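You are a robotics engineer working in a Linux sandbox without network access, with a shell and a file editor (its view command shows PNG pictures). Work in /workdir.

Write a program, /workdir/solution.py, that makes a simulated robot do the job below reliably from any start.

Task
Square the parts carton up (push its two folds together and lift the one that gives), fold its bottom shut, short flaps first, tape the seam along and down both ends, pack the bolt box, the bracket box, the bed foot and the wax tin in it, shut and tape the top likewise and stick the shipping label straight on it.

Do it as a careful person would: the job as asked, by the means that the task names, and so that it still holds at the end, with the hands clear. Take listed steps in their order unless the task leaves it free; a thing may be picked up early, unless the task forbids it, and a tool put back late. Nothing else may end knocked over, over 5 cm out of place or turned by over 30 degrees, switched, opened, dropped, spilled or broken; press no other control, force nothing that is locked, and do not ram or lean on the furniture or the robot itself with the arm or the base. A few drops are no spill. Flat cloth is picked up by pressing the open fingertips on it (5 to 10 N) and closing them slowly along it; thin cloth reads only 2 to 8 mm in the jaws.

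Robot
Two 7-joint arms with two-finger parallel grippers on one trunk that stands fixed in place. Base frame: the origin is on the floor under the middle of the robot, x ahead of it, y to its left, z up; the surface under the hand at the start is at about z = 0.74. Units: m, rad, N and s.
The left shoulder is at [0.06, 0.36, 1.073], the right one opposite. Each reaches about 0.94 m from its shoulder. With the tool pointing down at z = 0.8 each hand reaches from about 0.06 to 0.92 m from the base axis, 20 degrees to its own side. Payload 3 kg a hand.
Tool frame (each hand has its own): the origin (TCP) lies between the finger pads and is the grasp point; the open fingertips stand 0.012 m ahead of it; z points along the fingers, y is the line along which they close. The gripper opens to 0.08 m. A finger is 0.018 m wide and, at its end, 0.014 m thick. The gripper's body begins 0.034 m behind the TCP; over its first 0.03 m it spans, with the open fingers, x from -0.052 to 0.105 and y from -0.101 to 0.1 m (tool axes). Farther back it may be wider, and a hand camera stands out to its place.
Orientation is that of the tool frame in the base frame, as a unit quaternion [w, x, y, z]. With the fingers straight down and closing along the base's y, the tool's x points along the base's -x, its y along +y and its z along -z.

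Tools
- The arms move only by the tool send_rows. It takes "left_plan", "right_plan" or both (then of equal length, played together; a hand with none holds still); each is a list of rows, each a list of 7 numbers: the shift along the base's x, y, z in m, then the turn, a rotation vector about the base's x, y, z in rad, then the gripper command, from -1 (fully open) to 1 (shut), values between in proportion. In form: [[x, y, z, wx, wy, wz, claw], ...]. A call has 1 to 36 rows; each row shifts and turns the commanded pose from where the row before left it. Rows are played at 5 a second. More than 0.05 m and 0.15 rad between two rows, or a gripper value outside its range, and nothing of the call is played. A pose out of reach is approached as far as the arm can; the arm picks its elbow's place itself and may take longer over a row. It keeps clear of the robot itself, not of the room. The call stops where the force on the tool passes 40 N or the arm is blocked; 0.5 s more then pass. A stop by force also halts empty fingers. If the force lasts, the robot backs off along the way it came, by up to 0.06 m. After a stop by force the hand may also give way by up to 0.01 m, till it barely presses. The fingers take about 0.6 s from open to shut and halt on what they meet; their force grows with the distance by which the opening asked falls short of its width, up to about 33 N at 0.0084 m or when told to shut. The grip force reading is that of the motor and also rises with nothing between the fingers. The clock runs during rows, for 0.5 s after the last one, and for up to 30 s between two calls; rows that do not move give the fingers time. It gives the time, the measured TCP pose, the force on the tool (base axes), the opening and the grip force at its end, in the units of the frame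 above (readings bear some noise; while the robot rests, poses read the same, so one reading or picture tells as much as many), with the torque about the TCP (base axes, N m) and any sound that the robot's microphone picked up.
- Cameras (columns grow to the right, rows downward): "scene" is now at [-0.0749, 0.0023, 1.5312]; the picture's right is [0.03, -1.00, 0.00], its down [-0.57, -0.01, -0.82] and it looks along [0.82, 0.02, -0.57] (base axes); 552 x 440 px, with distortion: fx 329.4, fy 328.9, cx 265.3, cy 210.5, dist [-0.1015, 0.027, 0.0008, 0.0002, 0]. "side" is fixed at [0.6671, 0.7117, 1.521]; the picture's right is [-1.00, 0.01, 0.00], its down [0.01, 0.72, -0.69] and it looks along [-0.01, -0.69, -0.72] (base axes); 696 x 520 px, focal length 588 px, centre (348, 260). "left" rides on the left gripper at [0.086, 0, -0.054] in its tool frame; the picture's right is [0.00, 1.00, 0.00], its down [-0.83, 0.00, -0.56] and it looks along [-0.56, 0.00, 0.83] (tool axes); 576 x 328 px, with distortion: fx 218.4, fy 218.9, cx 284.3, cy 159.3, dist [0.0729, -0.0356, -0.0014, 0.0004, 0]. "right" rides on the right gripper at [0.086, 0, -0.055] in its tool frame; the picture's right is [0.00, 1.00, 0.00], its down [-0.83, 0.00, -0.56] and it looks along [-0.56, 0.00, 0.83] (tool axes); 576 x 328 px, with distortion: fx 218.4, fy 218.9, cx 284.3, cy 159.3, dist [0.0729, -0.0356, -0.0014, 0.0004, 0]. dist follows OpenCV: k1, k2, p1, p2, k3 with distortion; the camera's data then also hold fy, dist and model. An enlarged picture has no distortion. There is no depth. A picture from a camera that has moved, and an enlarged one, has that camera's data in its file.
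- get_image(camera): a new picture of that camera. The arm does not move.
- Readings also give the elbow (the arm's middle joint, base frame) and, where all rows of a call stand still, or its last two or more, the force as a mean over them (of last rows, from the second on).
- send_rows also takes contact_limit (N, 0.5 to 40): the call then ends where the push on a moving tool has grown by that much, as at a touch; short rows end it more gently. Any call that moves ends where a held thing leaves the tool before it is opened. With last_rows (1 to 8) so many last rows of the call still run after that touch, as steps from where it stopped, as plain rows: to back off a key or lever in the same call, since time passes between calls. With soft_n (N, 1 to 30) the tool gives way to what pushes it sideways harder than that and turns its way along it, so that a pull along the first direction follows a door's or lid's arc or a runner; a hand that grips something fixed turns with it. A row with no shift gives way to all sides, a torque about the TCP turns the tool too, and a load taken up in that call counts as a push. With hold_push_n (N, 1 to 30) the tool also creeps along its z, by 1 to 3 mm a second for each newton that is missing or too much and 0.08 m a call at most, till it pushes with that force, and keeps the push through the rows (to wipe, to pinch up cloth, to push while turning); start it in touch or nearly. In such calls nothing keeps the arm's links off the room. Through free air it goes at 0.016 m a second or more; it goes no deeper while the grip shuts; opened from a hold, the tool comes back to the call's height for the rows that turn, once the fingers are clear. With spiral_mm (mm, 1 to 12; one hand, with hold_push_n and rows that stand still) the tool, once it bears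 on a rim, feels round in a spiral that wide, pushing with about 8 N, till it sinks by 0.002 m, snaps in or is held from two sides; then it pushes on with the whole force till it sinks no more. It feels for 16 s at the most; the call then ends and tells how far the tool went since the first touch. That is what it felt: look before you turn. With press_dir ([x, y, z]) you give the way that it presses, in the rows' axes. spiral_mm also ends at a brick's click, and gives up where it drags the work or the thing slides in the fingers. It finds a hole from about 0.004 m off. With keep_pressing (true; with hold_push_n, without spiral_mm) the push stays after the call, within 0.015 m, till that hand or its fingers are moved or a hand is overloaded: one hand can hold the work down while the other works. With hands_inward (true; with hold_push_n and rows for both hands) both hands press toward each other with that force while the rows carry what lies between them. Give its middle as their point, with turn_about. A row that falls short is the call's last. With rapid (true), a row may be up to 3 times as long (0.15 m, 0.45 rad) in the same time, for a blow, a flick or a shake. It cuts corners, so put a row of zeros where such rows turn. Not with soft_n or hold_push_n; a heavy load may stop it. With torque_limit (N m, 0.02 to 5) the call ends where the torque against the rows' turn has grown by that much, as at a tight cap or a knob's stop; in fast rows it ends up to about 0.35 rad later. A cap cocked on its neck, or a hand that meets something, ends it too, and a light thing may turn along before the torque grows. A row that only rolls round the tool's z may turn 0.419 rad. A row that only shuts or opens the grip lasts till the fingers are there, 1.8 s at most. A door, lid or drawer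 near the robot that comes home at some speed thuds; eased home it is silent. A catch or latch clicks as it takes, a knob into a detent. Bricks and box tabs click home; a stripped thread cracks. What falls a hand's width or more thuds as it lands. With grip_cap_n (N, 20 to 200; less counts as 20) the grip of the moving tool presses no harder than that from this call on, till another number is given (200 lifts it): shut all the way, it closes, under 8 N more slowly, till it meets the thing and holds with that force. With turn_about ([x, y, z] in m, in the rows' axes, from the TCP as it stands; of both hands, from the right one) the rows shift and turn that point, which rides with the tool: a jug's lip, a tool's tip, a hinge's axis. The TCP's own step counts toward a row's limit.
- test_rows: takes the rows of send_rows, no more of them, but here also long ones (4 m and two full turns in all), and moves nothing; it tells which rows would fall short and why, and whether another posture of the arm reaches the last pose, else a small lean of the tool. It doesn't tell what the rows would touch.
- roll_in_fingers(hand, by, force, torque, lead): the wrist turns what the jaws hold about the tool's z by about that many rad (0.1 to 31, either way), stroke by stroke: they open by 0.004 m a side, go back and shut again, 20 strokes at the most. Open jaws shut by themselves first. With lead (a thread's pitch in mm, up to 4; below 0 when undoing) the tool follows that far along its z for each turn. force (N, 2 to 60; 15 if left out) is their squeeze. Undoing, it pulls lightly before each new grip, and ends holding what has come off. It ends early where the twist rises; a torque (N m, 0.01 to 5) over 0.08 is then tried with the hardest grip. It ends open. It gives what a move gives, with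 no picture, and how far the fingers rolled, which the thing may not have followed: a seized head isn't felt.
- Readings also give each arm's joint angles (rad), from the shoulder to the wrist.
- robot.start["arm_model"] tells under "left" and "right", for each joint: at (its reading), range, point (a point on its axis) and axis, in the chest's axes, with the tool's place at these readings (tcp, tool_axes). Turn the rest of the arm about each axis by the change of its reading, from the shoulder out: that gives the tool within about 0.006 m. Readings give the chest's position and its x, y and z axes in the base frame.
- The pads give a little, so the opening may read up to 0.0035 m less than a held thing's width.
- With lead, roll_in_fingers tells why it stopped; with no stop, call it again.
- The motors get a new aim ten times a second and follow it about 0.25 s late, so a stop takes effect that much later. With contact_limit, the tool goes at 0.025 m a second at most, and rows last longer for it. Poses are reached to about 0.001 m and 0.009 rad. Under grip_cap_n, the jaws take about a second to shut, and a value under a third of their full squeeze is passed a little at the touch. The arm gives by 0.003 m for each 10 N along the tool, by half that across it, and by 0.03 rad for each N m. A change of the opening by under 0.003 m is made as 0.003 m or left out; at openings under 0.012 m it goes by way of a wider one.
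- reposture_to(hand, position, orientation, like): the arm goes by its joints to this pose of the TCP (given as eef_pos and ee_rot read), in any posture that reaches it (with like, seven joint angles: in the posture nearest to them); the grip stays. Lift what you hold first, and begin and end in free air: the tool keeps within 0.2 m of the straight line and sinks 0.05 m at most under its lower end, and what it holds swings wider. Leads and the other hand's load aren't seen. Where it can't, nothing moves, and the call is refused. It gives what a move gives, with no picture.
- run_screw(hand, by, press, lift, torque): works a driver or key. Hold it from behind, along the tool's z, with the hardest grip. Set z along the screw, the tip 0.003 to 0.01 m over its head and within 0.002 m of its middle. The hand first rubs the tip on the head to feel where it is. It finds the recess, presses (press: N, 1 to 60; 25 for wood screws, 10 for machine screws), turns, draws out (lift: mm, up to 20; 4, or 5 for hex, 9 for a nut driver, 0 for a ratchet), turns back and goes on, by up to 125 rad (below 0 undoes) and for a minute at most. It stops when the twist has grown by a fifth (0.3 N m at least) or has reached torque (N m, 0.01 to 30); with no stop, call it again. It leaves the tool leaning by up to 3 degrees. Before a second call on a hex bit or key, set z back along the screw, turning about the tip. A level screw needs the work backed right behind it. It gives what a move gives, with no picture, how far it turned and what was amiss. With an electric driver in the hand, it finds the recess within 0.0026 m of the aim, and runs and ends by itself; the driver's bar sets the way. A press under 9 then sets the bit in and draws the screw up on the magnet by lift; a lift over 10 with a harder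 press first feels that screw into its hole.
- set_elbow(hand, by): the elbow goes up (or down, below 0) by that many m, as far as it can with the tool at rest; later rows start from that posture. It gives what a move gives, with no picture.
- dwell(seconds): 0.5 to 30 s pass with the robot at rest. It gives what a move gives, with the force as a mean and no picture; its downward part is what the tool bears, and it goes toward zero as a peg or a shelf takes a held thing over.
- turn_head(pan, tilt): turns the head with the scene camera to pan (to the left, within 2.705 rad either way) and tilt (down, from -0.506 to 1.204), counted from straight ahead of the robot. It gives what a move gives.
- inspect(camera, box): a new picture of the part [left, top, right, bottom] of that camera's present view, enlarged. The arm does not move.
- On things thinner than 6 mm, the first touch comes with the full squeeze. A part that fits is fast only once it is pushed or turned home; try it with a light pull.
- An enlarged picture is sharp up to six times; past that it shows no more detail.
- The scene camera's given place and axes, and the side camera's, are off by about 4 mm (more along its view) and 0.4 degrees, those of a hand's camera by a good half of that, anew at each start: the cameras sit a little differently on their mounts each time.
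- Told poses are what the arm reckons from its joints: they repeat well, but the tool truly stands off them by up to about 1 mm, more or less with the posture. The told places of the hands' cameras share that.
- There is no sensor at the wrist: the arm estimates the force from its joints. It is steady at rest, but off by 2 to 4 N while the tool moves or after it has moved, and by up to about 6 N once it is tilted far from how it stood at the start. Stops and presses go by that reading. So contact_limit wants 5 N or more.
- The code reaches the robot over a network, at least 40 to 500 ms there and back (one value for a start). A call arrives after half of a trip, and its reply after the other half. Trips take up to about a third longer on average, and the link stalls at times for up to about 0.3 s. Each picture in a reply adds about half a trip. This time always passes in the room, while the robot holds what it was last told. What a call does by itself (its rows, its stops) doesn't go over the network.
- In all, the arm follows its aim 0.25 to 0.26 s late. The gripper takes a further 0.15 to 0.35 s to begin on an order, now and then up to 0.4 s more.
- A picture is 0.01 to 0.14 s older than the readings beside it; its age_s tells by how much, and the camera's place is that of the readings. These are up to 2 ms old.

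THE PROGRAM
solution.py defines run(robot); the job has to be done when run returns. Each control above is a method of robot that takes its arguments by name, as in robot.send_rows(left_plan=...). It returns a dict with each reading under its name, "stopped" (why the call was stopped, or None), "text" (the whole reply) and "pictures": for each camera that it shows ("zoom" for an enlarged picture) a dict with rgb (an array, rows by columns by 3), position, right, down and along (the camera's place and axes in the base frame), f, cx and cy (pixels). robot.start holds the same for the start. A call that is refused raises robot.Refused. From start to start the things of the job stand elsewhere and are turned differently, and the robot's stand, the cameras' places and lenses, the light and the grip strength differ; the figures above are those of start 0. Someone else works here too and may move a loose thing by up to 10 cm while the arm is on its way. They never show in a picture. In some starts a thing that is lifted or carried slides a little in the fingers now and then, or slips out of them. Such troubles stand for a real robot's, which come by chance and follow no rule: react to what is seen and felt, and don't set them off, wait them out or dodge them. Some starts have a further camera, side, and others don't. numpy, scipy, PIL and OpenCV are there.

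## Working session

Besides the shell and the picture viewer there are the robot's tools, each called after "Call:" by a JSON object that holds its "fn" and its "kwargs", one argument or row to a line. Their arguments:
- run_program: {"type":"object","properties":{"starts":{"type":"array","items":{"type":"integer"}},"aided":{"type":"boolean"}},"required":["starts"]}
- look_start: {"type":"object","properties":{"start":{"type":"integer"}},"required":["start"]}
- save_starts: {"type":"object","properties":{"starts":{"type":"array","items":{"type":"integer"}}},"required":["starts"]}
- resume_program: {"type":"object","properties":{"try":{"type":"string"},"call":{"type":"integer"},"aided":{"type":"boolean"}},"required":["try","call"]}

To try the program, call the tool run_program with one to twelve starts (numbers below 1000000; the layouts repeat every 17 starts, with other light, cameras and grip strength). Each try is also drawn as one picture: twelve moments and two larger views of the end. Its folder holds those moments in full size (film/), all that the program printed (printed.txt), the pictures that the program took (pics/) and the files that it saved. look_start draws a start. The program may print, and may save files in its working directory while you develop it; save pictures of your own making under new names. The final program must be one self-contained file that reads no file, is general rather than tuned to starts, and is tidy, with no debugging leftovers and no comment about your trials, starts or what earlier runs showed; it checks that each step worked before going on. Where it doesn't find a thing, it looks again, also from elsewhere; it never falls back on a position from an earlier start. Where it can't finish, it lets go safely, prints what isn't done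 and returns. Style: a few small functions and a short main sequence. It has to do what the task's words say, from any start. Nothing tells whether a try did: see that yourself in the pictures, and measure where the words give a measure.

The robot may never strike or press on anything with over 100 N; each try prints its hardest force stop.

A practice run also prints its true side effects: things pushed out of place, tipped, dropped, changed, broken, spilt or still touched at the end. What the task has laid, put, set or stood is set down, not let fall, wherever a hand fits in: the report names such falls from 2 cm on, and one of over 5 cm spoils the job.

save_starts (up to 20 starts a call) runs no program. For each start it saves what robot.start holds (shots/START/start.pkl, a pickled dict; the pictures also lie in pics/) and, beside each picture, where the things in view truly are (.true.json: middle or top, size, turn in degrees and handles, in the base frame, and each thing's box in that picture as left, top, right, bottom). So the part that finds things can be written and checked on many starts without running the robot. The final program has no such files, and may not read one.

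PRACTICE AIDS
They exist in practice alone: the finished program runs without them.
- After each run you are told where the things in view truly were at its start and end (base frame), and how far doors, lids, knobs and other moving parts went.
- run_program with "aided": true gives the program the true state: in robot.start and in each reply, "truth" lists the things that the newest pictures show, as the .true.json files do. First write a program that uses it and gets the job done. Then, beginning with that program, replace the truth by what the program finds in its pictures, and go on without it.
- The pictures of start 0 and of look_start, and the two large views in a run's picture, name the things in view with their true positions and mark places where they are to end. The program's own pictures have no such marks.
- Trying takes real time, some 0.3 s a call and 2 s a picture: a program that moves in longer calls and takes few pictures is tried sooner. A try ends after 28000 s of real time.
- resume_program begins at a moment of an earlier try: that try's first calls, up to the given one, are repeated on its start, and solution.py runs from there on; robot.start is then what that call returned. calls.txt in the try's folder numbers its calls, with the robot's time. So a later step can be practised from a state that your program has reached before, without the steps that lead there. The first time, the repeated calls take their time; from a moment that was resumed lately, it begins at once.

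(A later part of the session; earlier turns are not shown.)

```bash
cd /workdir/dev; cat src/30_carton.py src/40_tape.py
```

```text
# ---------------------------------------------------------------- squaring and turning the carton

def slide_flat(rig, flat, goal):
    """Drags the flat carton to `goal` under a fingertip of each hand."""
    def finger(side, share, height):
        return at(flat.toward(goal, share).point(side * 0.13, 0.03, TABLE + height), tool(0, -10), gap=SHUT)

    rig.travel(**{hand: finger(side, 0, 0.04) for hand, side in SIDE.items()})
    rig.both(lambda side: finger(side, 0, 0.0055), speed=0.012)
    rig.both(lambda side: [finger(side, share, 0.0055) for share in (0.33, 0.67, 1)], speed=0.02)
    rig.both(lambda side: finger(side, 1, 0.05))


def rising_fold(flat, angle, inward=0.0, up=0.0):
    """A point just under the right fold, when the short walls have risen to `angle`."""
    return flat.point(-FLAT_L + 0.15 * (1 - cos(angle)) + inward, 0,
                      TABLE + 0.002 + 0.15 * max(sin(angle) - 0.04, 0) + up)


def break_open(rig, flat):
    """Pushes the folds together and lifts the right one till the flat carton has given."""
    def finger(side, angle, squeeze, up=0.0):
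        point = rising_fold(flat, angle, squeeze, up) if side < 0 else flat.point(FLAT_L - squeeze, 0, TABLE + 0.002 + up)
        return at(point, tool(flat.yaw - 90), (0, -side * 0.014, 0.012), SHUT)

    rig.travel(**{hand: finger(side, 0, -0.014, 0.025) for hand, side in SIDE.items()})
    rig.both(lambda side: [finger(side, *step) for step in
                           ((0, -0.014), (0, 0.008), (5, 0.008), (5, 0.015), (9, 0.015), (15, 0.011), (22, 0.006), (30, 0.003))],
             speed=0.005)
    if (rig.pose("left").p - rig.aim["left"].p)[1] > 0.006:
        rig.both(lambda side: [finger(side, 0, 0.005), finger(side, 0, -0.01)], speed=0.008)
        raise Snag("the folds did not give")
    rig.both(lambda side: [finger(side, *step) for step in
                           ((34, 0.002), (20, -0.002), (8, -0.004), (8, -0.02), (8, -0.02, 0.06))], speed=0.015)


def square_up(rig, flat):
    """Lifts the right fold against the left hand and bends the creases past square."""
    def backstop(outward, height=0.002):
        return at(flat.point(FLAT_L + outward, 0, TABLE + height), tool(flat.yaw - 180),
                  (-0.009, 0, 0.012), gap=0.05)

    def hook(angle, inward=0.0, up=0.0, lean=13):
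        """The outer finger at the rising fold, the inner one over the panel that it carries."""
        return at(rising_fold(flat, angle, inward, up), tool(flat.yaw - 90, 0, lean), (0, -0.04, 0.012), OPEN)

    rig.travel(0.86, left=backstop(0.014, 0.03), right=hook(6, -0.014, 0.03))
    rig.move(left=backstop(0.014), right=hook(6, -0.014), speed=0.006)
    squeeze = {6: 0.007, 14: 0.006, 22: 0.005, 30: 0.003}
    rig.move(left=[backstop(-s) for s in squeeze.values()],
             right=[hook(angle, s) for angle, s in squeeze.items()], speed=0.007)
    angles = range(40, 91, 10)
    # From half way on, the rising wall leans on the left hand's body, which makes room.
    rig.move(left=[backstop(max(-0.002, 0.043 - 0.054 * cos(a) / sin(a))) for a in angles],
             right=[hook(a) for a in angles], speed=0.014)
    rig.move(right=hook(90, 0, 0.003, lean=1), speed=0.004)
    rig.move(left=[backstop(0.06, 0.03), backstop(0.16, 0.25)])
    rig.move(right=[hook(a, 0, 0.004, lean=0) for a in range(100, 141, 10)], speed=0.014)
    rig.robot.dwell(seconds=CREASE_TIME)
    rig.move(right=[hook(a, 0, 0.017, lean=0) for a in range(140, 99, -10)] + [hook(90, 0, 0.06, lean=0)], speed=0.02)


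def stand_up(rig, tube):
    """Takes the lying tube by its upper flap and stands it on its far end."""
    def held(share, lift, back=0.0, gap=None):
        place, roll = tube.toward(SPOT.facing(90), share), 90 * share
        middle = place.point(z=TABLE + (WALL / 2 + FLAP) * sin(roll) + 0.0785 * cos(roll) + lift)
        grasp = [-0.112 - back, HALF_W * sin(tube.skew), HALF_W]
        return Pose(middle + spin(Z, place.yaw - 90) @ spin(Y, roll) @ grasp,
                    tool(place.yaw - 180, 0, 90 - roll), gap)

    rig.reposture("left", held(0, 0.06, 0.08), [0.99, 0.4, -0.13, 2.48, -2.25, 1.36, 1.4])
    rig.move(left=[held(0, 0, 0.05, 0.052), held(0, 0)], speed=0.025)
    pinch_card(rig)
    rig.move(left=[held(share, 0.045) for share in (0, 0.25, 0.5, 0.75, 1)], speed=0.025, turn=0.11)
    rig.move(left=held(1, 0), speed=0.012)
    rig.grip("left", 0.05)
    rig.move(left=held(1, 0, 0.06))


def pinch_card(rig):
    rig.grip("left", SHUT)
    if not 0.5 * CARD < rig.gap("left") < 2 * CARD:
        raise Snag("missed the flap")


def shift_by_flap(rig, carton):
    """Brings the open carton to the work spot by its left long flap."""
    def held(share, lift=0.0, back=0.0, gap=None):
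        place, reach = carton.toward(SPOT, share), FLAP - 0.016 + back
        return Pose(place.point(0, HALF_W - reach * sin(carton.long_flaps), carton.rim + reach * cos(carton.long_flaps) + lift),
                    tool(place.yaw, 0, np.clip(carton.long_flaps, -20, 20)), gap)

    rig.travel(1.06, left=held(0, back=0.05, gap=0.06))
    rig.move(left=held(0), speed=0.02)
    pinch_card(rig)
    rig.move(left=[held(share, 0.005) for share in (0, 0.25, 0.5, 0.75, 1)] + [held(1)], speed=0.03)
    rig.grip("left", 0.05)
    rig.move(left=held(1, back=0.05))


def turn_over(rig, carton):
    """Clamps the carton between both hands and turns it end over end onto its taped bottom."""
    def clamp(side, angle, z, off=-0.004):
        place = carton.toward(Place(0.665, SPOT.y, 0), min(angle / 90, 1))
        lean = (50 if angle < 90 else 25) * cos(angle)
        R = spin(Z, place.yaw) @ spin(Y, angle) @ tool(-90 * side, lean - 90)
        reach = HALF_W + CARD / 2 + 0.012 * cos(lean) + 0.009 * abs(sin(lean)) + off
        return Pose(place.point(0, side * reach, z + 0.012 * abs(sin(lean))), R, OPEN)

    grasp = UPSIDE_DOWN - 0.058
    rest = UPRIGHT + UPSIDE_DOWN - WALL - grasp
    rig.travel(**{hand: clamp(side, 0, grasp + 0.03, 0.02) for hand, side in SIDE.items()})
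    rig.both(lambda side: [clamp(side, 0, grasp, 0.012), clamp(side, 0, grasp)], speed=0.008)
    rig.both(lambda side: [clamp(side, angle, 0.925) for angle in range(0, 151, 15)]
             + [clamp(side, 165, 0.89), clamp(side, 180, rest + 0.025)], speed=0.025, turn=0.11)
    rig.both(lambda side: [clamp(side, 180, rest), clamp(side, 180, rest, 0.015)], speed=0.008)
    rig.both(lambda side: clamp(side, 180, rest + 0.07, 0.08))


# ---------------------------------------------------------------- the flaps

def on_short_flap(carton, side, inward, height):
    """The inner fingertip, `inward` of the short flap's crease and `height` over it."""
    lean = np.interp(inward, (-0.09, -0.03, 0.02), (16, 11, 0))
    return at(carton.point(-side * (HALF_L - inward), 0, carton.rim - CARD + height),
              tool(carton.yaw + 90 - 15 * side, -lean), (0, -side * 0.047, 0.012), OPEN)


def on_long_flap(carton, side, inward, height):
    """Both fingertips, `inward` of the long flap's crease and `height` over it."""
    lean = np.interp(inward, (-0.09, -0.02), (0, 22))
    return at(carton.point(0, side * (HALF_W - inward), carton.rim + height),
              tool(carton.yaw - 90 * side, -lean), gap=OPEN)


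def bend_flaps(rig, finger, carton, path, way_out):
    """Takes both hands, mirrored, through (inward, height) points and lets the creases set."""
    rig.travel(**{hand: finger(carton, side, *path[0]) for hand, side in SIDE.items()})
    rig.both(lambda side: [finger(carton, side, *point) for point in path[1:]], speed=0.016)
    rig.robot.dwell(seconds=CREASE_TIME)
    rig.both(lambda side: [finger(carton, side, *point) for point in way_out], speed=0.025)


def behind_flap(angle):
    """Points that take a fingertip down outside a flap at `angle`, and raise a spread flap."""
    outside, top = FLAP * sin(min(angle, 0)) - 0.03, FLAP * cos(min(angle, 0))
    return ([(outside, top + 0.03), (outside, top - 0.032)]
            + [(0.06 * sin(a) - 0.009, 0.06 * cos(a) - 0.004) for a in range(-45, 0, 15) if a > angle])


def fold_short_flaps(rig, carton):
    """Bends the short flaps well past level, so that they stay down."""
    bend_flaps(rig, on_short_flap, carton,
               behind_flap(carton.short_flaps)
               + [(-0.009, 0.06), (0.021, 0.053), (0.04, 0.029), (0.045, 0.002), (0.049, -0.017),
                  (0.037, -0.033), (0.027, -0.038), (0.02, -0.038)],
               [(0.037, -0.036), (0.042, 0.03)])


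def fold_long_flaps(rig, carton):
    """Bends the long flaps down to level; they spring back half way."""
    bend_flaps(rig, on_long_flap, carton,
               behind_flap(carton.long_flaps)
               + [(-0.008, 0.063), (0.014, 0.061), (0.028, 0.052), (0.038, 0.039), (0.042, 0.026),
                  (0.042, 0.014), (0.04, 0.002)],
               [(0.036, 0.03), (0.02, 0.08)])


def spread_long_flaps(rig, carton):
    bend_flaps(rig, on_long_flap, carton,
               [(0.03, 0.11), (0.03, 0.055)]
               + [(0.055 * sin(a) + 0.008 * cos(a), 0.055 * cos(a) + 0.004) for a in range(0, -101, -20)],
               [(-0.045, 0.05), (-0.045, 0.09)])


def spread_short_flaps(rig, carton):
    bend_flaps(rig, on_short_flap, carton,
               [(0.025, 0.11), (0.025, 0.055)]
               + [(0.055 * sin(a) + 0.008 * cos(a), 0.055 * cos(a)) for a in range(0, -61, -20)],
               [(-0.03, 0.05), (-0.02, 0.09)])


# ---------------------------------------------------------------- the tape gun

ROLLER = 0.012                           # its radius


def on_gun(gun, pitch, up=0.0, back=0.0, gap=None):
    """The right hand on the handle of the lying gun."""
    return at(gun.point(-0.036, -0.018, TABLE + 0.029 + up), tool(gun.yaw + 180, pitch), (0, 0, back), gap)


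def roller_at(carton, along, z, tilt, across=0.0):
    """The right hand with the gun's roller there and its handle tilted toward the robot."""
    frame = spin(Z, carton.yaw) @ spin(Y, -tilt)
    return Pose(carton.point(along, across, z) + frame @ [0.0325, 0, 0.178], frame @ tool(90, -63))


GUN_READY = roller_at(Place(0.76, -0.24, -25), 0, 0.88, 15)
ELBOW_OUT = [-1.0, 1.1, 1.3, 1.9, -1.4, 0.85, -2.4]


def take_gun(rig, gun):
    rig.reposture("right", on_gun(gun, 23, up=0.2), ELBOW_OUT)
    rig.move(right=on_gun(gun, 23, back=0.06, gap=OPEN))
    rig.move(right=on_gun(gun, 23), speed=0.015)
    rig.grip("right", SHUT)
    if not 0.016 < rig.gap("right") < 0.028:
        raise Snag("missed the gun's handle")
    rig.move(right=on_gun(gun, 23, up=0.04), speed=0.02)
    rig.move(right=[on_gun(gun, 23, up=0.2), GUN_READY])


def put_gun_back(rig, gun):
    rig.move(right=[on_gun(gun, 27, up=0.2), on_gun(gun, 27, up=0.03)])
    rig.move(right=on_gun(gun, 27), speed=0.008)
    rig.grip("right", 0.06)
    rig.move(right=[on_gun(gun, 27, back=0.07), on_gun(gun, 27, up=0.2)], speed=0.03)


def lay_tape(rig, carton):
    """Runs a strip up the far end, along the seam and down the near end, and cuts it.

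    The left hand holds the flaps shut ahead of the roller, then steadies the carton from the side.
    The right elbow is kept out to the side, so that the wrist never has to bend backward.
    """
    def roller(along, height, tilt, across=0.0):
        return roller_at(carton, along, carton.rim + height, tilt, across)

    def on_both_flaps(height, across=0.0):
        return at(carton.point(-0.075, across, carton.rim + height), tool(carton.yaw, -12), gap=0.062)

    def on_edge(height, outward=0.0, lean=60):
        return at(carton.point(-0.06, HALF_W - 0.018 + outward, carton.rim + height),
                  tool(carton.yaw + 90, lean), (-0.009, 0, 0.012))

    edge, down, elbow = HALF_L + CARD / 2, -0.058, 0.36 + 0.815 * carton.rim
    wall = edge + ROLLER - 0.007
    rig.travel(left=on_both_flaps(0.08))
    rig.move(left=on_both_flaps(0.004), speed=0.014)
    rig.press("left", on_both_flaps(-0.004), 0.012)
    rig.move(right=roller(wall + 0.04, 0.03, -45))
    rig.lower_elbow("right", elbow)
    rig.move(right=roller(wall + 0.02, down, -50))
    rig.move(right=[roller(wall, down, -50), roller(wall, -0.002, -50)], speed=0.007)
    for step in (edge + 0.006, 0.011, -34), (edge + 0.001, 0.017, -19), (edge - 0.006, 0.017, -3):
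        rig.move(right=roller(*step), speed=0.007, turn=0.1)
        rig.lower_elbow("right", elbow)
    top = ROLLER - rig.press("right", roller(edge - 0.006, ROLLER, -3), 0.0055)
    rig.move(right=roller(0.04, top, -3), speed=0.01)

    rig.move(left=[on_both_flaps(0.04), on_both_flaps(0.05, 0.13), on_edge(0.04, 0.05, 40), on_edge(0.02)])
    rig.lower_elbow("left", rig.state["left_elbow"][2] - 0.06)
    rig.press("left", on_edge(0), 0.012)
    rig.move(right=roller(0.004 - edge, top, -3), speed=0.012)
    rig.move(right=[roller(-edge - 0.012, ROLLER, -3), roller(-edge - 0.02, ROLLER, 15), roller(-edge - 0.02, 0, 70),
                    roller(-wall, -0.004, 70), roller(-wall, down, 70)], speed=0.007)
    rig.move(right=[roller(-wall, down, 45), roller(-wall - 0.002, down, 25)], turn=0.08)
    rig.move(right=roller(-wall - 0.035, down, 25), speed=0.01)

    rig.move(left=on_edge(0.05, 0.04), speed=0.02)
    rig.move(right=[roller(-wall - 0.04, 0.05, 20), roller(-0.1, 0.05, 10, -0.1)])
    rig.lower_elbow("right", elbow)
    rig.move(right=GUN_READY)
```

```bash
cd /workdir/dev; cat src/90_dev.py; for f in t1.py t2.py t3.py mk lg; do echo "--- $f"; cat $f; done
```

```text
# ================================================================ development harness
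import pickle, time, sys, os
np.set_printoptions(precision=3, suppress=True, linewidth=200)
_LOG = open('log.txt', 'w')
def log(*a): print(*a, file=_LOG, flush=True)
VERBOSE = True; PEEK = True
_move = Rig.move
def _logged(self, *a, **k):
    try:
        _move(self, *a, **k)
    except Snag as e:
        log('   SNAG', sys._getframe(1).f_code.co_name, sys._getframe(1).f_lineno, str(e)[:160]); raise
    finally:
        if VERBOSE:
            f = sys._getframe(1)
            while f.f_code.co_name in ('both', 'travel', 'grip', 'press', '<lambda>'): f = f.f_back
            o = '%5.1f %s%s' % (self.state['t'], f.f_code.co_name[:12], '' if sys._getframe(1) is f else '/' + sys._getframe(1).f_code.co_name[:2])
            show = False
            for h in SIDE:
                if h in k:
                    F = np.array(self.state[h + '_wrist_force']); e = (self.pose(h).p - self.aim[h].p) * 1e3
                    r = Rotation.from_matrix(self.pose(h).R @ self.aim[h].R.T).magnitude()
                    if np.abs(F).max() > 5 or np.abs(e).max() > 2.5 or r > 0.04 or sys._getframe(1).f_code.co_name == 'grip':
                        show = True
                        o += ' %s F%d,%d,%d e%.0f,%.0f,%.0f g%.1f' % (h[0], *F.round(), *e, self.gap(h) * 1e3) + (' r%.2f' % r if r > 0.04 else '')
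            snd = [l for l in self.state['text'].split('\n') if 'sound' in l or 'short' in l]
            if show or snd: log(o, *[x[:100] for x in snd])
Rig.move = _logged
_rep = Rig.reposture
def _rep2(self, h, *a):
    t = self.state['t']; q = self.state[h + '_joint angles']; _rep(self, h, *a); log('   repost', h, np.round(q, 1), '%.1fs' % (self.state['t'] - t))
Rig.reposture = _rep2
_N = [0]
def truth(rig, tag, cams=('left', 'right')):
    T = {}; P = {}
    for c in cams:
        try: r = rig.robot.get_image(camera=c)
        except rig.robot.Refused: continue
        t = r.get('truth') or []
        for x in (t.get('things', []) if isinstance(t, dict) else t): T[x['name']] = x
        P[c] = r['pictures'][c]
    _N[0] += 1
    pickle.dump((P, T, {h: (*rig.pose(h)[:2], rig.gap(h)) for h in SIDE}), open('L%02d_%s.pkl' % (_N[0], tag), 'wb'))
    for c in P: cv2.imwrite('L%02d_%s_%s.jpg' % (_N[0], tag, c), P[c]['rgb'][:, :, ::-1])
    return T
def brief(T, show=('carton',)):
    o = []
    for k in sorted(T):
        x = T[k]
        if not any(w in k for w in show): continue
        kk = k.replace('parts carton', '').replace(' flap', '').replace(' bottom', 'B').replace(' top', 'T').replace(' wall', 'W').replace('left', 'l').replace('right', 'r').replace('front', 'f').replace('back', 'b').strip()
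        if 'now' in x: o.append('%s=%.0f' % (kk, x['now']))
        elif 'centre' in x: o.append('%s:%s y%.0f t%.0f' % (kk, ','.join('%.3f' % v for v in x['centre']), x['yaw'], x['tilt']))
    return ' '.join(o)
def true_flat(T):
    f = T['parts carton']; p = Place(*f['centre'][:2], f['yaw']).facing(90)
    return Place(*p.point(-0.075)[:2], p.yaw)
def true_carton(T, lying=False):
    f = T['parts carton']; c = np.array(f['centre'])
    a = next(v['now'] if ('left' in k or 'right' in k) else 180 - v['now'] for k, v in T.items() if k.endswith('wall'))
    if lying:
        p = Place(*c[:2], f['yaw']).facing(90)
        return Carton(*p.point(-HALF_W * cos(a))[:2], p.yaw, skew=a - 90)
    n = np.array(T['parts carton inside']['top']) - c; n[2] = 0; n /= np.linalg.norm(n)
    down = c[2] > 0.83; u = np.cross(n, Z) * (1 if down else -1)
    m = c + HALF_W * (n * sin(a) + u * cos(a)); w = 'bottom' if down else 'top'
    def mean(*names):
        v = [T['parts carton %s %s flap' % (k, w)]['now'] for k in names if 'parts carton %s %s flap' % (k, w) in T]
        return float(np.mean(v)) if v else 90.
    return Carton(m[0], m[1], f['yaw'], UPSIDE_DOWN if down else UPRIGHT, mean('front', 'back'), mean('left', 'right'), a - 90)
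def true_place(T, name): return Place(*T[name]['centre'][:2], T[name]['yaw'])
def fmt(p): return ' '.join('%s=%.3f' % (k[:5], v) if abs(v) < 1 and k in ('x', 'y', 'rim') else '%s=%.0f' % (k[:5], v) for k, v in vars(p).items())
def tlook(rig, tag, hands=tuple(SIDE), lying=False, show=('carton',)):
    rig.home(hands)
    T = truth(rig, tag, (*hands, 'scene', 'side'))
    log('%5.1f LOOK' % rig.state['t'], tag, brief(T, show))
    return T
def project(P, pts):
    d = np.asarray(pts, float) - P['position']
    z = d @ P['along']; x = d @ P['right'] / z; y = d @ P['down'] / z
    if P.get('dist') is not None:
        k1, k2, p1, p2, k3 = P['dist']; r2 = x * x + y * y; s = 1 + k1 * r2 + k2 * r2 * r2 + k3 * r2 ** 3
        x, y = x * s + 2 * p1 * x * y + p2 * (r2 + 2 * x * x), y * s + p1 * (r2 + 2 * y * y) + 2 * p2 * x * y
    return np.stack([P['cx'] + P['f'] * x, P['cy'] + P.get('fy', P['f']) * y], -1)
_CAM = {}
def zoom(rig, tag, p, size=0.35, cam='scene'):
    if cam not in _CAM or cam in SIDE: _CAM[cam] = rig.robot.get_image(camera=cam)['pictures'][cam]
    P = _CAM[cam]; u, v = project(P, p); r = P['f'] * size / 2 / ((np.array(p) - P['position']) @ P['along']); H, W = P['rgb'].shape[:2]
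    R = rig.robot.inspect(camera=cam, box=[int(max(0, u - r)), int(max(0, v - r * .8)), int(min(W, u + r)), int(min(H, v + r * .8))])
    t = R.get('truth') or []; T = {x['name']: x for x in (t.get('things', []) if isinstance(t, dict) else t)}
    _N[0] += 1; cv2.imwrite('Z%02d_%s.jpg' % (_N[0], tag), R['pictures']['zoom']['rgb'][:, :, ::-1]); pickle.dump((R['pictures']['zoom'], T), open('Z%02d_%s.pkl' % (_N[0], tag), 'wb'))
    return T
def begin(robot):
    _dw = robot.dwell
    def dwell(seconds):
        r = _dw(seconds=seconds)
        if PEEK: log('      held', brief(truth(rig, 'held', ('scene',))))
        return r
    if 'left_eef_pos' not in robot.start: robot.start = robot.dwell(seconds=0.5)
    robot.dwell = dwell
    rig = Rig(robot)
    for h in SIDE:
        g = rig.gap(h); rig.aim[h] = rig.aim[h]._replace(gap=SHUT if rig.state[h + '_grasp_force'] > 10 else min(g, OPEN))
    return rig
def run(robot):
    try: main(robot)
    except Exception as e:
        import traceback; tb = traceback.extract_tb(e.__traceback__)
        log('EXC', repr(e)[:200], [(f.name, f.lineno) for f in tb][1:])
--- t1.py
def main(robot):
    rig = begin(robot)
    T = tlook(rig, 'tube'); c = true_carton(T, True); log(fmt(c))
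    stand_up(rig, c)
    T = tlook(rig, 'stood'); c = true_carton(T).facing(-45); log(fmt(c))
    fold_short_flaps(rig, c)
    T = tlook(rig, 'short'); c = true_carton(T).facing(-45); log(fmt(c))
    fold_long_flaps(rig, c)
    T = tlook(rig, 'long'); c = true_carton(T).facing(-45); log(fmt(c))
    gun = true_place(T, 'red tape gun')
    rig.reposture('right', on_gun(gun, 23, up=0.2), [-1.0, 1.1, 1.3, 1.9, -1.4, 0.85, -2.4]); log(rig.state['right_joint angles'])
    rig.move(right=on_gun(gun, 23, back=0.06, gap=OPEN)); log(rig.state['right_joint angles'])
    rig.move(right=on_gun(gun, 23), speed=0.015)
    rig.grip("right", SHUT); log(brief(truth(rig, 'g', ('side',)), ('gun',)))
    rig.move(right=on_gun(gun, 23, up=0.04), speed=0.02); log(brief(truth(rig, 'g', ('side',)), ('gun',)))
    rig.move(right=on_gun(gun, 23, up=0.2)); log(brief(truth(rig, 'g', ('side',)), ('gun',)), rig.pose('right').p)
    zoom(rig, 'gun', rig.pose('right').p, 0.4, 'side')
--- t2.py
def J(rig, tag=''): log('      J', tag, np.round(rig.state['right_joint angles'], 2), 'ez%.2f' % rig.state['right_elbow'][2], 'tq', np.round(rig.state['right_wrist_torque'], 1), 'F', np.round(rig.state['right_wrist_force']), 'g%.1f' % (rig.gap('right') * 1e3))
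def main(robot):
    rig = begin(robot)
    carton = Carton(0.676, 0.044, -48, UPSIDE_DOWN)
    def roller(along, height, tilt): return roller_at(carton, along, carton.rim + height, tilt)
    def on_both_flaps(height): return at(carton.point(-0.075, 0, carton.rim + height), tool(carton.yaw, -12), gap=0.062)
    def on_edge(height, outward=0.0): return at(carton.point(0, HALF_W - 0.02 + outward, carton.rim + height), tool(carton.yaw - 90, -30), gap=OPEN)
    edge, down = HALF_L + CARD / 2, -0.058
    wall = edge + ROLLER - 0.007
    rig.travel(left=on_both_flaps(0.08))
    rig.move(left=on_both_flaps(0.004), speed=0.014)
    rig.press("left", on_both_flaps(0.002), 0.012); log(brief(truth(rig, 'h', ('side',))))
    rig.move(right=[roller_at(Place(0.76, -0.24, -25), 0, 0.88, 15), roller(wall + 0.04, 0.03, -45)])
    rig.lower_elbow('right', carton.rim + 0.19)
    rig.move(right=roller(wall + 0.02, down, -50))
    for w in ((wall, down, -50), (wall, -0.002, -50)):
        rig.move(right=roller(*w), speed=0.007, turn=0.08); J(rig, w)
    for w in ((edge + 0.006, 0.011, -34), (edge + 0.001, 0.017, -19), (edge - 0.006, 0.017, -3)):
        rig.move(right=roller(*w), speed=0.007, turn=0.1)
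        rig.lower_elbow('right', carton.rim + 0.19); J(rig, (rig.pose('right').p - rig.aim['right'].p) * 1e3)
    top = ROLLER - rig.press("right", roller(edge - 0.006, ROLLER, -3), 0.0055); log(top)
    rig.move(right=roller(0.04, top, -3), speed=0.01); J(rig); log(brief(truth(rig, 'h', ('side',))))
    zoom(rig, 'a', carton.point(0.08, 0, 0.92), 0.3, 'side')
    rig.move(left=[on_both_flaps(0.04), at(carton.point(-0.07, 0.09, carton.rim + 0.06), tool(carton.yaw - 50, -20), gap=OPEN), on_edge(0.05, 0.04), on_edge(0.02)]); log(brief(truth(rig, 'h', ('side',))))
    rig.press("left", on_edge(0.005), 0.012)
    rig.move(right=roller(0.004 - edge, top, -3), speed=0.012); J(rig); log(brief(truth(rig, 'h', ('side',))))
    for w in ((-edge - 0.012, ROLLER, -3), (-edge - 0.02, ROLLER, 15), (-edge - 0.02, 0, 70), (-wall, -0.004, 70), (-wall, down, 70)):
        rig.move(right=roller(*w), speed=0.007); J(rig, w)
    rig.move(right=[roller(-wall, down, 45), roller(-wall - 0.002, down, 25)], turn=0.08); J(rig)
    rig.move(right=roller(-wall - 0.035, down, 25), speed=0.01); J(rig)
    rig.move(left=on_edge(0.07, 0.06), speed=0.02); log(brief(truth(rig, 'h', ('side',))))
    rig.move(right=[roller(-wall - 0.045, 0.05, 20), roller_at(carton, -0.05, carton.rim + 0.05, 10, -0.13)]); J(rig)
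    zoom(rig, 'b', carton.point(0, 0, 0.9), 0.35, 'side')
--- t3.py
def J(rig, tag=''): log('      J', tag, np.round(rig.state['right_joint angles'], 2), 'ez%.2f' % rig.state['right_elbow'][2], 'tq', np.round(rig.state['right_wrist_torque'], 1), 'F', np.round(rig.state['right_wrist_force']), 'g%.1f' % (rig.gap('right') * 1e3))
def main(robot):
    rig = begin(robot)
    carton = Carton(0.676, 0.044, -48, UPSIDE_DOWN)
    def roller(along, height, tilt): return roller_at(carton, along, carton.rim + height, tilt)
    def on_both_flaps(height): return at(carton.point(-0.075, 0, carton.rim + height), tool(carton.yaw, -12), gap=0.062)
    def on_edge(height, outward=0.0): return at(carton.point(0, HALF_W - 0.02 + outward, carton.rim + height), tool(carton.yaw - 90, -30), gap=OPEN)
    edge, down = HALF_L + CARD / 2, -0.058
    wall = edge + ROLLER - 0.007
    top = 0.0065; rig.aim['right'] = roller(0.04, top, -3)._replace(gap=SHUT); p0 = rig.pose('left').p
    log(rig.state['left_joint angles'], rig.state['left_elbow'], spin(Z, 48) @ (p0 - carton.point(z=carton.rim)))
    for a in (0.0, -0.03, -0.05, -0.07, -0.09, -0.108):
        try: rig.move(right=roller(a, top, -3), speed=0.012)
        except Snag: log(rig.state['text']); break
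        finally: log(a, 'left', spin(Z, 48) @ (rig.pose('left').p - p0) * 1e3, rig.state['left_wrist_force'], rig.state['left_wrist_torque'])
--- mk
#!/bin/bash
cd /workdir/dev; cat src/[1-8]*.py src/90_dev.py "$@" > ../solution.py; python3 -m py_compile ../solution.py
--- lg
#!/bin/bash
date +%T; cat $(ls -d /workdir/runs/*/|tail -1)log.txt | sed 's/  */ /g; s/\[ /[/g; s/ \]/]/g' | cut -c1-${1:-200}
```

```bash
cd /workdir/dev; cat mock.py links.py swivel.py kin.py layouts.py; cat /tmp/w/m3.py; ls /workdir/runs | tail -12; ls /workdir/runs/033_start14 | head -50
```

```text
import numpy as np, sys, os
sys.path.insert(0,'/workdir/dev'); os.chdir('/tmp/w')
import kin, links, swivel, warnings; warnings.simplefilter('ignore')
from scipy.spatial.transform import Rotation as Rot
class Mock:
    class Refused(Exception): pass
    def __init__(s,quiet=False):
        s.arm=kin.load(0); s.t=0; s.q={}; s.c={}; s.g={'left':.08,'right':.08}; s.worst=0; s.quiet=quiet; s.card=0.0035; s.gun=False; s.boxes=[]; s.margin=0.015; s.near=(9,)
        for h,y in(('left',0.31),('right',-0.23)):
            s.c[h]=(np.array([0.58,y,1.1]),np.diag([-1.,1,-1])); s.q[h],_=s.arm[h].ik(*s.c[h],np.array([0,0,0,2.1,0,1,0.]))
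        s.start=s.read()
    def read(s):
        d={'t':s.t,'stopped':None,'text':''}
        for h in s.q:
            p,R=s.c[h]; x,y,z,w=Rot.from_matrix(R).as_quat()
            d.update({h+'_eef_pos':list(p),h+'_ee_rot':[w,x,y,z],h+'_finger_gap':max(s.g[h],s.card),h+'_joint angles':list(s.q[h]),h+'_wrist_force':[0,0,0],h+'_grasp_force':0,h+'_elbow':list(s.arm[h].fk(s.q[h])[2][3])})
        return d
    def parts(s):
        o={h:links.spheres(s.q[h],sd,-sd) for h,sd in(('left',1),('right',-1))}
        if s.gun:
            p,R=s.c['right']; fr=R@s.gunR.T; r=p-fr@[0.0325,0,0.178]
            o['right']+=[(r+fr@[0.0325,0,z],0.016,'handle') for z in np.arange(0.16,0.29,0.015)]+[(r+fr@[0.0595+0.026*np.cos(b),0,0.107+0.026*np.sin(b)],0.03,'roll') for b in np.arange(0,6.2,0.78)]
        return o
    def send_rows(s,**k):
        f=sys._getframe(1)
        while f.f_code.co_name in('move','_logged','both','travel','grip','press','<lambda>'): f=f.f_back
        hs=[h for h in s.q if h+'_plan' in k]; n=len(k[hs[0]+'_plan']); st={h:[0,9,0,0] for h in hs}; near=(9,)
        for i in range(n):
            for h in hs:
                r=k[h+'_plan'][i]
                assert np.linalg.norm(r[:3])<=0.05 and np.linalg.norm(r[3:6])<=0.15 and -1<=r[6]<=1
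                p,R=s.c[h]; s.c[h]=(p+r[:3],Rot.from_rotvec(r[3:6]).as_matrix()@R); s.g[h]=(1-r[6])*0.04
                q,e=s.arm[h].ik(*s.c[h],s.q[h]); t=st[h]; t[3]=max(t[3],abs(q-s.q[h]).max()); s.q[h]=q; t[0]=max(t[0],e)
                if s.arm[h].slack(q).min()<t[1]: t[1]=s.arm[h].slack(q).min(); t[2]=s.arm[h].slack(q).argmin()+1
            o=s.parts(); near=min(near,links.gap(o['left'],o['right']))
            for h in hs:
                for name,c,Rb,half in s.boxes:
                    for p,r,w in o[h]:
                        near=min(near,(np.linalg.norm(np.maximum(abs((p-c)@Rb)-half,0))-r,h+' '+w,name))
        for h in hs:
            t=st[h]; s.worst=max(s.worst,t[0])
            if not s.quiet and (t[0]>0.001 or t[1]<0.05 or t[3]>0.45): print('  %s:%d %s err %.3f slack %.2f j%d jump %.2f'%(f.f_code.co_name,f.f_lineno,h,*t),s.q[h].round(1))
        s.near=min(s.near,near)
        if not s.quiet and near[0]<s.margin: print('  %s:%d near %.3f %s-%s'%(f.f_code.co_name,f.f_lineno,*near))
        s.t+=n*0.2+0.75; return s.read()
    def set_elbow(s,hand,by):
        arm=s.arm[hand]; q=s.q[hand].copy(); goal=arm.fk(q)[2][3][2]+by; out=1 if hand=='left' else -1; first=True
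        for _ in range(200):
            p,R,P,X=arm.fk(q); J=np.vstack([np.cross(X,p-P).T,X.T]); n=np.linalg.svd(J)[2][-1]
            dE=np.cross(X[:3],P[3]-P[:3]).T@n[:3]
            if dE[2]*by<0: n=-n
            if (P[3][2]-goal)*by>=0: break
            q2=q+0.02*n
            if arm.slack(q2).min()<0.035: break
            q,_=arm.ik(*s.c[hand],q2)
        s.q[hand]=q; s.t+=1.5; return s.read()
    def dwell(s,seconds): s.t+=seconds; return s.read()
    def reposture_to(s,hand,position,orientation,like):
        w,x,y,z=orientation; s.c[hand]=(np.array(position),Rot.from_quat([x,y,z,w]).as_matrix())
        s.q[hand],e=s.arm[hand].ik(*s.c[hand],np.array(like,float)); s.t+=4
        if not s.quiet: print('  repost',hand,'%.3f'%e)
        return s.read()
def load():
    ns={}; src=''.join(open('/workdir/dev/src/'+f).read() for f in sorted(os.listdir('/workdir/dev/src')) if f[0] in '12345678')
    exec(compile(src,'sol','exec'),ns)
    def press(self,hand,pose,give): self.move(speed=0.008,**{hand:ns['shifted'](pose,-give*ns['Z'])}); return give
    ns['Rig'].press=press; Mock.gunR=ns['tool'](90,-63)
    return ns
import numpy as np
from swivel import Rz,Ry
def frames(q,side):
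    q=np.array(q)*([1,1,1,1,1,1,1] if side<0 else [-1,1,-1,1,-1,1,-1])
    S=np.array([0.06,0.36*side,1.073]); R3=Rz(q[0])@Ry(q[1])@Rz(q[2]); E=S+R3@[.0825,0,.316]; R4=R3@Ry(q[3]); W=E+R4@[-.0825,0,.384]
    R5=R4@Rz(q[4]); R6=R5@Ry(q[5]); F=W+R6@[-.088,0,0]; R7=R6@Rz(q[6]); T=F+0.207*R7[:,2]
    return dict(S=S,R3=R3,E=E,R4=R4,W=W,R5=R5,R6=R6,F=F,R7=R7,T=T)
def spheres(q,side,g=1,hand=True):
    f=frames(q,side); o=[]
    for s in (0.4,0.7): o.append((f['S']+f['R3']@[0,0,.316*s],0.065,'upper'))
    for y in(-.05,.05): o.append((f['E']+f['R4']@[0,y,0],0.068,'elbow'))
    for z in(-.3,-.26,-.22): o.append((f['W']+f['R5']@[0,0,z],0.06,'fore'))
    for y,z,r in((.035,-.17,.05),(.07,-.13,.035),(.085,-.09,.035),(.088,-.05,.04),(.08,0,.052),(.03,0,.055)): o.append((f['W']+f['R5']@[0,g*y,z],r,'neck'))
    o.append((f['W']+f['R6']@[0,-g*.005,0],0.052,'l6'))
    for z in(-.035,0,.04,.08): o.append((f['F']+f['R6']@[0,0,z],0.05,'l7'))
    if hand:
        for y in np.linspace(-.075,.075,5):
            for z in(-.06,-.08): o.append((f['T']+f['R7']@[0,y,z],0.03,'hand'))
        o.append((f['T']+f['R7']@[.087,0,-.065],0.024,'cam')); o.append((f['T']+f['R7']@[-.036,0,-.06],0.02,'box'))
    return o
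def gap(a,b):
    A=np.array([s[0] for s in a]);B=np.array([s[0] for s in b]); d=np.linalg.norm(A[:,None]-B,axis=2)-np.array([s[1] for s in a])[:,None]-np.array([s[1] for s in b])
    i,j=np.unravel_index(d.argmin(),d.shape); return d[i,j],a[i][2],b[j][2]
import numpy as np
from scipy.spatial.transform import Rotation as Rot
LIM=np.array([[-2.862,-1.728,-2.862,0.105,-2.862,-0.576,-3.648],[2.862,1.728,2.862,3.037,2.862,3.124,2.077]])
def Rz(a): c,s=np.cos(a),np.sin(a); return np.array([[c,-s,0],[s,c,0],[0,0,1]])
def Ry(a): c,s=np.cos(a),np.sin(a); return np.array([[c,0,s],[0,1,0],[-s,0,c]])
L1=np.hypot(.316,.0825); L2=np.hypot(.384,.0825)
def sols(p,R,side=-1,q7s=np.arange(-3.64,2.07,0.01)):
    """all postures, by joint 7: (q, swivel deg (0 up, + outward), elbow, slack)"""
    S=np.array([0.06,0.36*side,1.073]); out=[]
    for q7 in q7s:
        R6=R@Rz(-q7); W=p-0.207*R[:,2]+0.088*R6[:,0]
        d=W-S; n=np.linalg.norm(d)
        c=(n*n-L1*L1-L2*L2)/(2*L1*L2)
        if abs(c)>1: continue
        q4=np.arccos(c)+np.arctan2(.0825,.316)+np.arctan2(.0825,.384)
        w3=np.array([.0825,0,.316])+Ry(q4)@[-.0825,0,.384]; w4=Ry(-q4)@w3
        d6=R6.T@d
        r=np.hypot(d6[0],d6[2])
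        if abs(w4[2])>r: continue
        # Ry(q6)@d6 has z = w4z
        ph=np.arctan2(-d6[0],d6[2])
        for sg in (1,-1):
            q6=ph+sg*np.arccos(w4[2]/r); q6=(q6+1.5)%(2*np.pi)-1.5
            d5=Ry(q6)@d6; q5=np.arctan2(w4[1],w4[0])-np.arctan2(d5[1],d5[0]); q5=(q5+np.pi)%(2*np.pi)-np.pi
            R3=R6@Ry(-q6)@Rz(-q5)@Ry(-q4)
            E=R3@[.0825,0,.316]; u=d/n; up=np.array([0,0,1.])-u[2]*u; up/=np.linalg.norm(up); o=np.cross(up,u)*side
            sw=np.degrees(np.arctan2(E@o,E@up))
            q1,q2,q3=Rot.from_matrix(R3).as_euler('ZYZ')
            if abs(q3)>np.pi/2+0.6 or abs(q1)>np.pi/2+1: q1,q2,q3=q1-np.pi*np.sign(q1),-q2,q3-np.pi*np.sign(q3)
            q=np.array([q1,q2,q3,q4,q5,q6,q7]); out.append((q,sw,E+S,np.minimum(q-LIM[0],LIM[1]-q).min()))
    return out
def strip(p,R,side=-1,lo=-60,hi=140,step=5):
    rows={1:[' ']*((hi-lo)//step),-1:[' ']*((hi-lo)//step)}
    for q,sw,E,sl in sols(p,R,side):
        k=int((sw-lo)//step)
        if 0<=k<len(rows[1]) and sl>0.02:
            rows[1 if q[5]>0 else -1][k]=('0123456789'[min(9,int(abs(q[4])/0.3))] if q[4]>0 else 'abcdefghij'[min(9,int(abs(q[4])/0.3))])
    return ''.join(rows[1])+'|'+''.join(rows[-1])
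import numpy as np, pickle
from scipy.spatial.transform import Rotation as Rot
A=np.array
def _skew(a): return A([[0,-a[2],a[1]],[a[2],0,-a[0]],[-a[1],a[0],0]])
class Arm:
    def __init__(s,m,chest=(0,0,1.0729)):
        s.at=A(m['at']); s.lim=A(m['range']); s.pt=A(m['point'])+chest; s.ax=A(m['axis']); s.ax/=np.linalg.norm(s.ax,axis=1)[:,None]
        s.p=A(m['tcp'])+chest; s.R=Rot.from_matrix(A(m['tool_axes']).T).as_matrix()
        s.K=[_skew(a) for a in s.ax]; s.K2=[k@k for k in s.K]
    def fk(s,q):
        R=np.eye(3); t=np.zeros(3); P=[]; X=[]
        for i in range(7):
            P.append(R@s.pt[i]+t); X.append(R@s.ax[i])
            d=q[i]-s.at[i]; E=np.eye(3)+np.sin(d)*s.K[i]+(1-np.cos(d))*s.K2[i]
            t=t+R@(s.pt[i]-E@s.pt[i]); R=R@E
        return R@s.p+t,R@s.R,A(P),A(X)
    def ik(s,p,R,q,iters=60,rest=None,margin=0.03):
        q=A(q,float)
        for it in range(iters):
            pp,RR,P,X=s.fk(q)
            e=np.r_[p-pp,0.3*Rot.from_matrix(R@RR.T).as_rotvec()]
            if np.linalg.norm(e)<2e-4 and (rest is None or it>8): break
            J=np.vstack([np.cross(X,pp-P).T,0.3*X.T])
            free=np.ones(7)
            for _ in range(3):
                Jf=J*free; G=Jf.T@np.linalg.inv(Jf@Jf.T+1e-4*np.eye(6))
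                dq=G@e
                if rest is not None and it<iters-8: dq+=(np.diag(free)-G@Jf)@(0.2*(rest-q))
                hit=((q+dq<s.lim[:,0]+margin)&(dq<0)|(q+dq>s.lim[:,1]-margin)&(dq>0))&(free>0)&((q<s.lim[:,0]+margin+1e-6)|(q>s.lim[:,1]-margin-1e-6))
                if not hit.any(): break
                free[hit]=0
            q=np.clip(q+dq*min(1,0.3/max(abs(dq).max(),1e-9)),s.lim[:,0]+margin,s.lim[:,1]-margin)
        return q,np.linalg.norm(e)
    def slack(s,q): return np.minimum(q-s.lim[:,0],s.lim[:,1]-q)
def load(n=0):
    d=pickle.load(open(f'/workdir/shots/{n}/start.pkl','rb'))
    return {h:Arm(d['arm_model'][h]) for h in('left','right')}
def solutions(arm,p,R,n=40,seed=0):
    rng=np.random.default_rng(seed); out=[]
    for i in range(n):
        q0=rng.uniform(arm.lim[:,0],arm.lim[:,1])*0.8 if i else arm.at
        q,e=arm.ik(p,R,q0)
        if e<1e-3: out.append(q)
    return out
def follow(arm,poses,q,show=True,sub=4):
    from scipy.spatial.transform import Slerp
    q=A(q,float); p0,R0=arm.fk(q)[:2]; out=[]
    for p,R in poses:
        w=Rot.from_matrix(R@R0.T).as_rotvec(); n=max(1,int(np.ceil(max(np.linalg.norm(w)/0.15,np.linalg.norm(p-p0)/0.04)))); worst=0
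        for k in range(1,n+1):
            q,e=arm.ik(p0+(p-p0)*k/n,Rot.from_rotvec(w*k/n).as_matrix()@R0,q); worst=max(worst,e)
        p0,R0=p,R; P=arm.fk(q)[2]; out.append((q,worst))
        if show: print(q.round(2),'err %.3f'%worst,'slack %.2f(j%d)'%(arm.slack(q).min(),arm.slack(q).argmin()+1),'elb',P[3].round(2),'wr',P[5].round(2))
    return out
import json,glob,numpy as np,cv2
def things(n):
    T={}
    for f in glob.glob(f'/workdir/shots/{n}/pics/*.true.json'):
        t=json.load(open(f))
        for x in (t['things'] if isinstance(t,dict) else t): T[x['name']]=x
    return T
if __name__=='__main__':
    S=300; tiles=[]
    for n in range(17):
        T=things(n); im=np.full((170,390,3),255,np.uint8)
        P=lambda x,y:(int((0.65-y)*S),int((1.05-x)*S))
        for x in np.arange(0.5,1.01,0.1): cv2.line(im,P(x,1),P(x,-1),(225,225,225))
        for y in np.arange(-0.6,0.61,0.1): cv2.line(im,P(0,y),P(2,y),(225,225,225) if abs(y)>0.01 else (150,150,150))
        cv2.line(im,P(0.545,1),P(0.545,-1),(0,150,0))
        for k,col in (('parts carton',(40,110,170)),('bolt box',(255,0,0)),('bracket box',(0,160,0)),('bed foot',(0,60,120)),('wax tin',(0,0,255)),('shipping label',(120,120,120)),('label feeder',(0,0,0)),('red tape gun',(0,120,255))):
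            if k not in T: continue
            t=T[k]; c=np.array(t['centre'][:2]); a=np.radians(t['yaw']); u=np.array([np.cos(a),np.sin(a)]); v=np.array([-u[1],u[0]]); L,W=t['size'][:2]
            if k=='parts carton': c=c+0.075*u; L,W=0.37,0.254
            pts=[(-L/2,-W/2),(L/2,-W/2),(L/2,W/2),(-L/2,W/2)]
            if k in('bed foot','wax tin'): pts=[(0.026*np.cos(b),0.026*np.sin(b)) for b in np.arange(0,6.28,0.5)]
            if k=='red tape gun': pts=[(-.153,-.028),(.142,-.0625),(.154,-.05),(.07,.05),(.02,.062),(-.02,0.02),(-.023,-.008),(-.153,-.008)]
            cv2.polylines(im,[np.array([P(*(c+p*u+q*v)) for p,q in pts])],True,col,1,cv2.LINE_AA)
        cv2.putText(im,str(n),(3,15),0,0.5,(0,0,0)); im[-1]=0; im[:,-1]=0; tiles.append(im)
    tiles+=[np.full_like(tiles[0],255)]*3
    cv2.imwrite('/tmp/m.png',np.vstack([np.hstack(tiles[i:i+4]) for i in range(0,20,4)]))
import sys; sys.path.insert(0,'/workdir/dev')
import mock; globals().update(mock.load())
np.set_printoptions(precision=2,suppress=True,linewidth=200)
for rim,th,gy in ((UPSIDE_DOWN,-48,-0.271),(UPSIDE_DOWN,-42,-0.371),(UPRIGHT,-48,-0.171),(UPRIGHT,-42,-0.371)):
    m=mock.Mock(); rig=Rig(m); c=Carton(SPOT.x,SPOT.y,th,rim); print(rim,th,gy)
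    m.boxes=[('carton',c.point(z=(rim+TABLE)/2),spin(Z,th),np.array([.1135,.0785,(rim-TABLE)/2]))]
    gun=Place(0.764,gy,10); m.card=0.022
    take_gun(rig,gun); m.gun=True; lay_tape(rig,c); print(m.q['right']); put_gun_back(rig,gun); m.gun=False; print(m.q['right'],m.q['left']); rig.home()
027_start14
028_start14
029_start14
030_start14
031_start14
032_start14
033_start14
034_start14
035_start14
036_start14
037_start14
038_start14
L01_tube.pkl
L01_tube_left.jpg
L01_tube_right.jpg
L01_tube_scene.jpg
L01_tube_side.jpg
L02_stood.pkl
L02_stood_left.jpg
L02_stood_right.jpg
L02_stood_scene.jpg
L02_stood_side.jpg
L03_held.pkl
L03_held_scene.jpg
L04_short.pkl
L04_short_left.jpg
L04_short_right.jpg
L04_short_scene.jpg
L04_short_side.jpg
L05_held.pkl
L05_held_scene.jpg
L06_long.pkl
L06_long_left.jpg
L06_long_right.jpg
L06_long_scene.jpg
L06_long_side.jpg
L07_g.pkl
L07_g_side.jpg
L08_g.pkl
L08_g_side.jpg
L09_g.pkl
L09_g_side.jpg
Z10_gun.jpg
Z10_gun.pkl
calls.txt
film
film.png
log.txt
pics
printed.txt
solution.py
```

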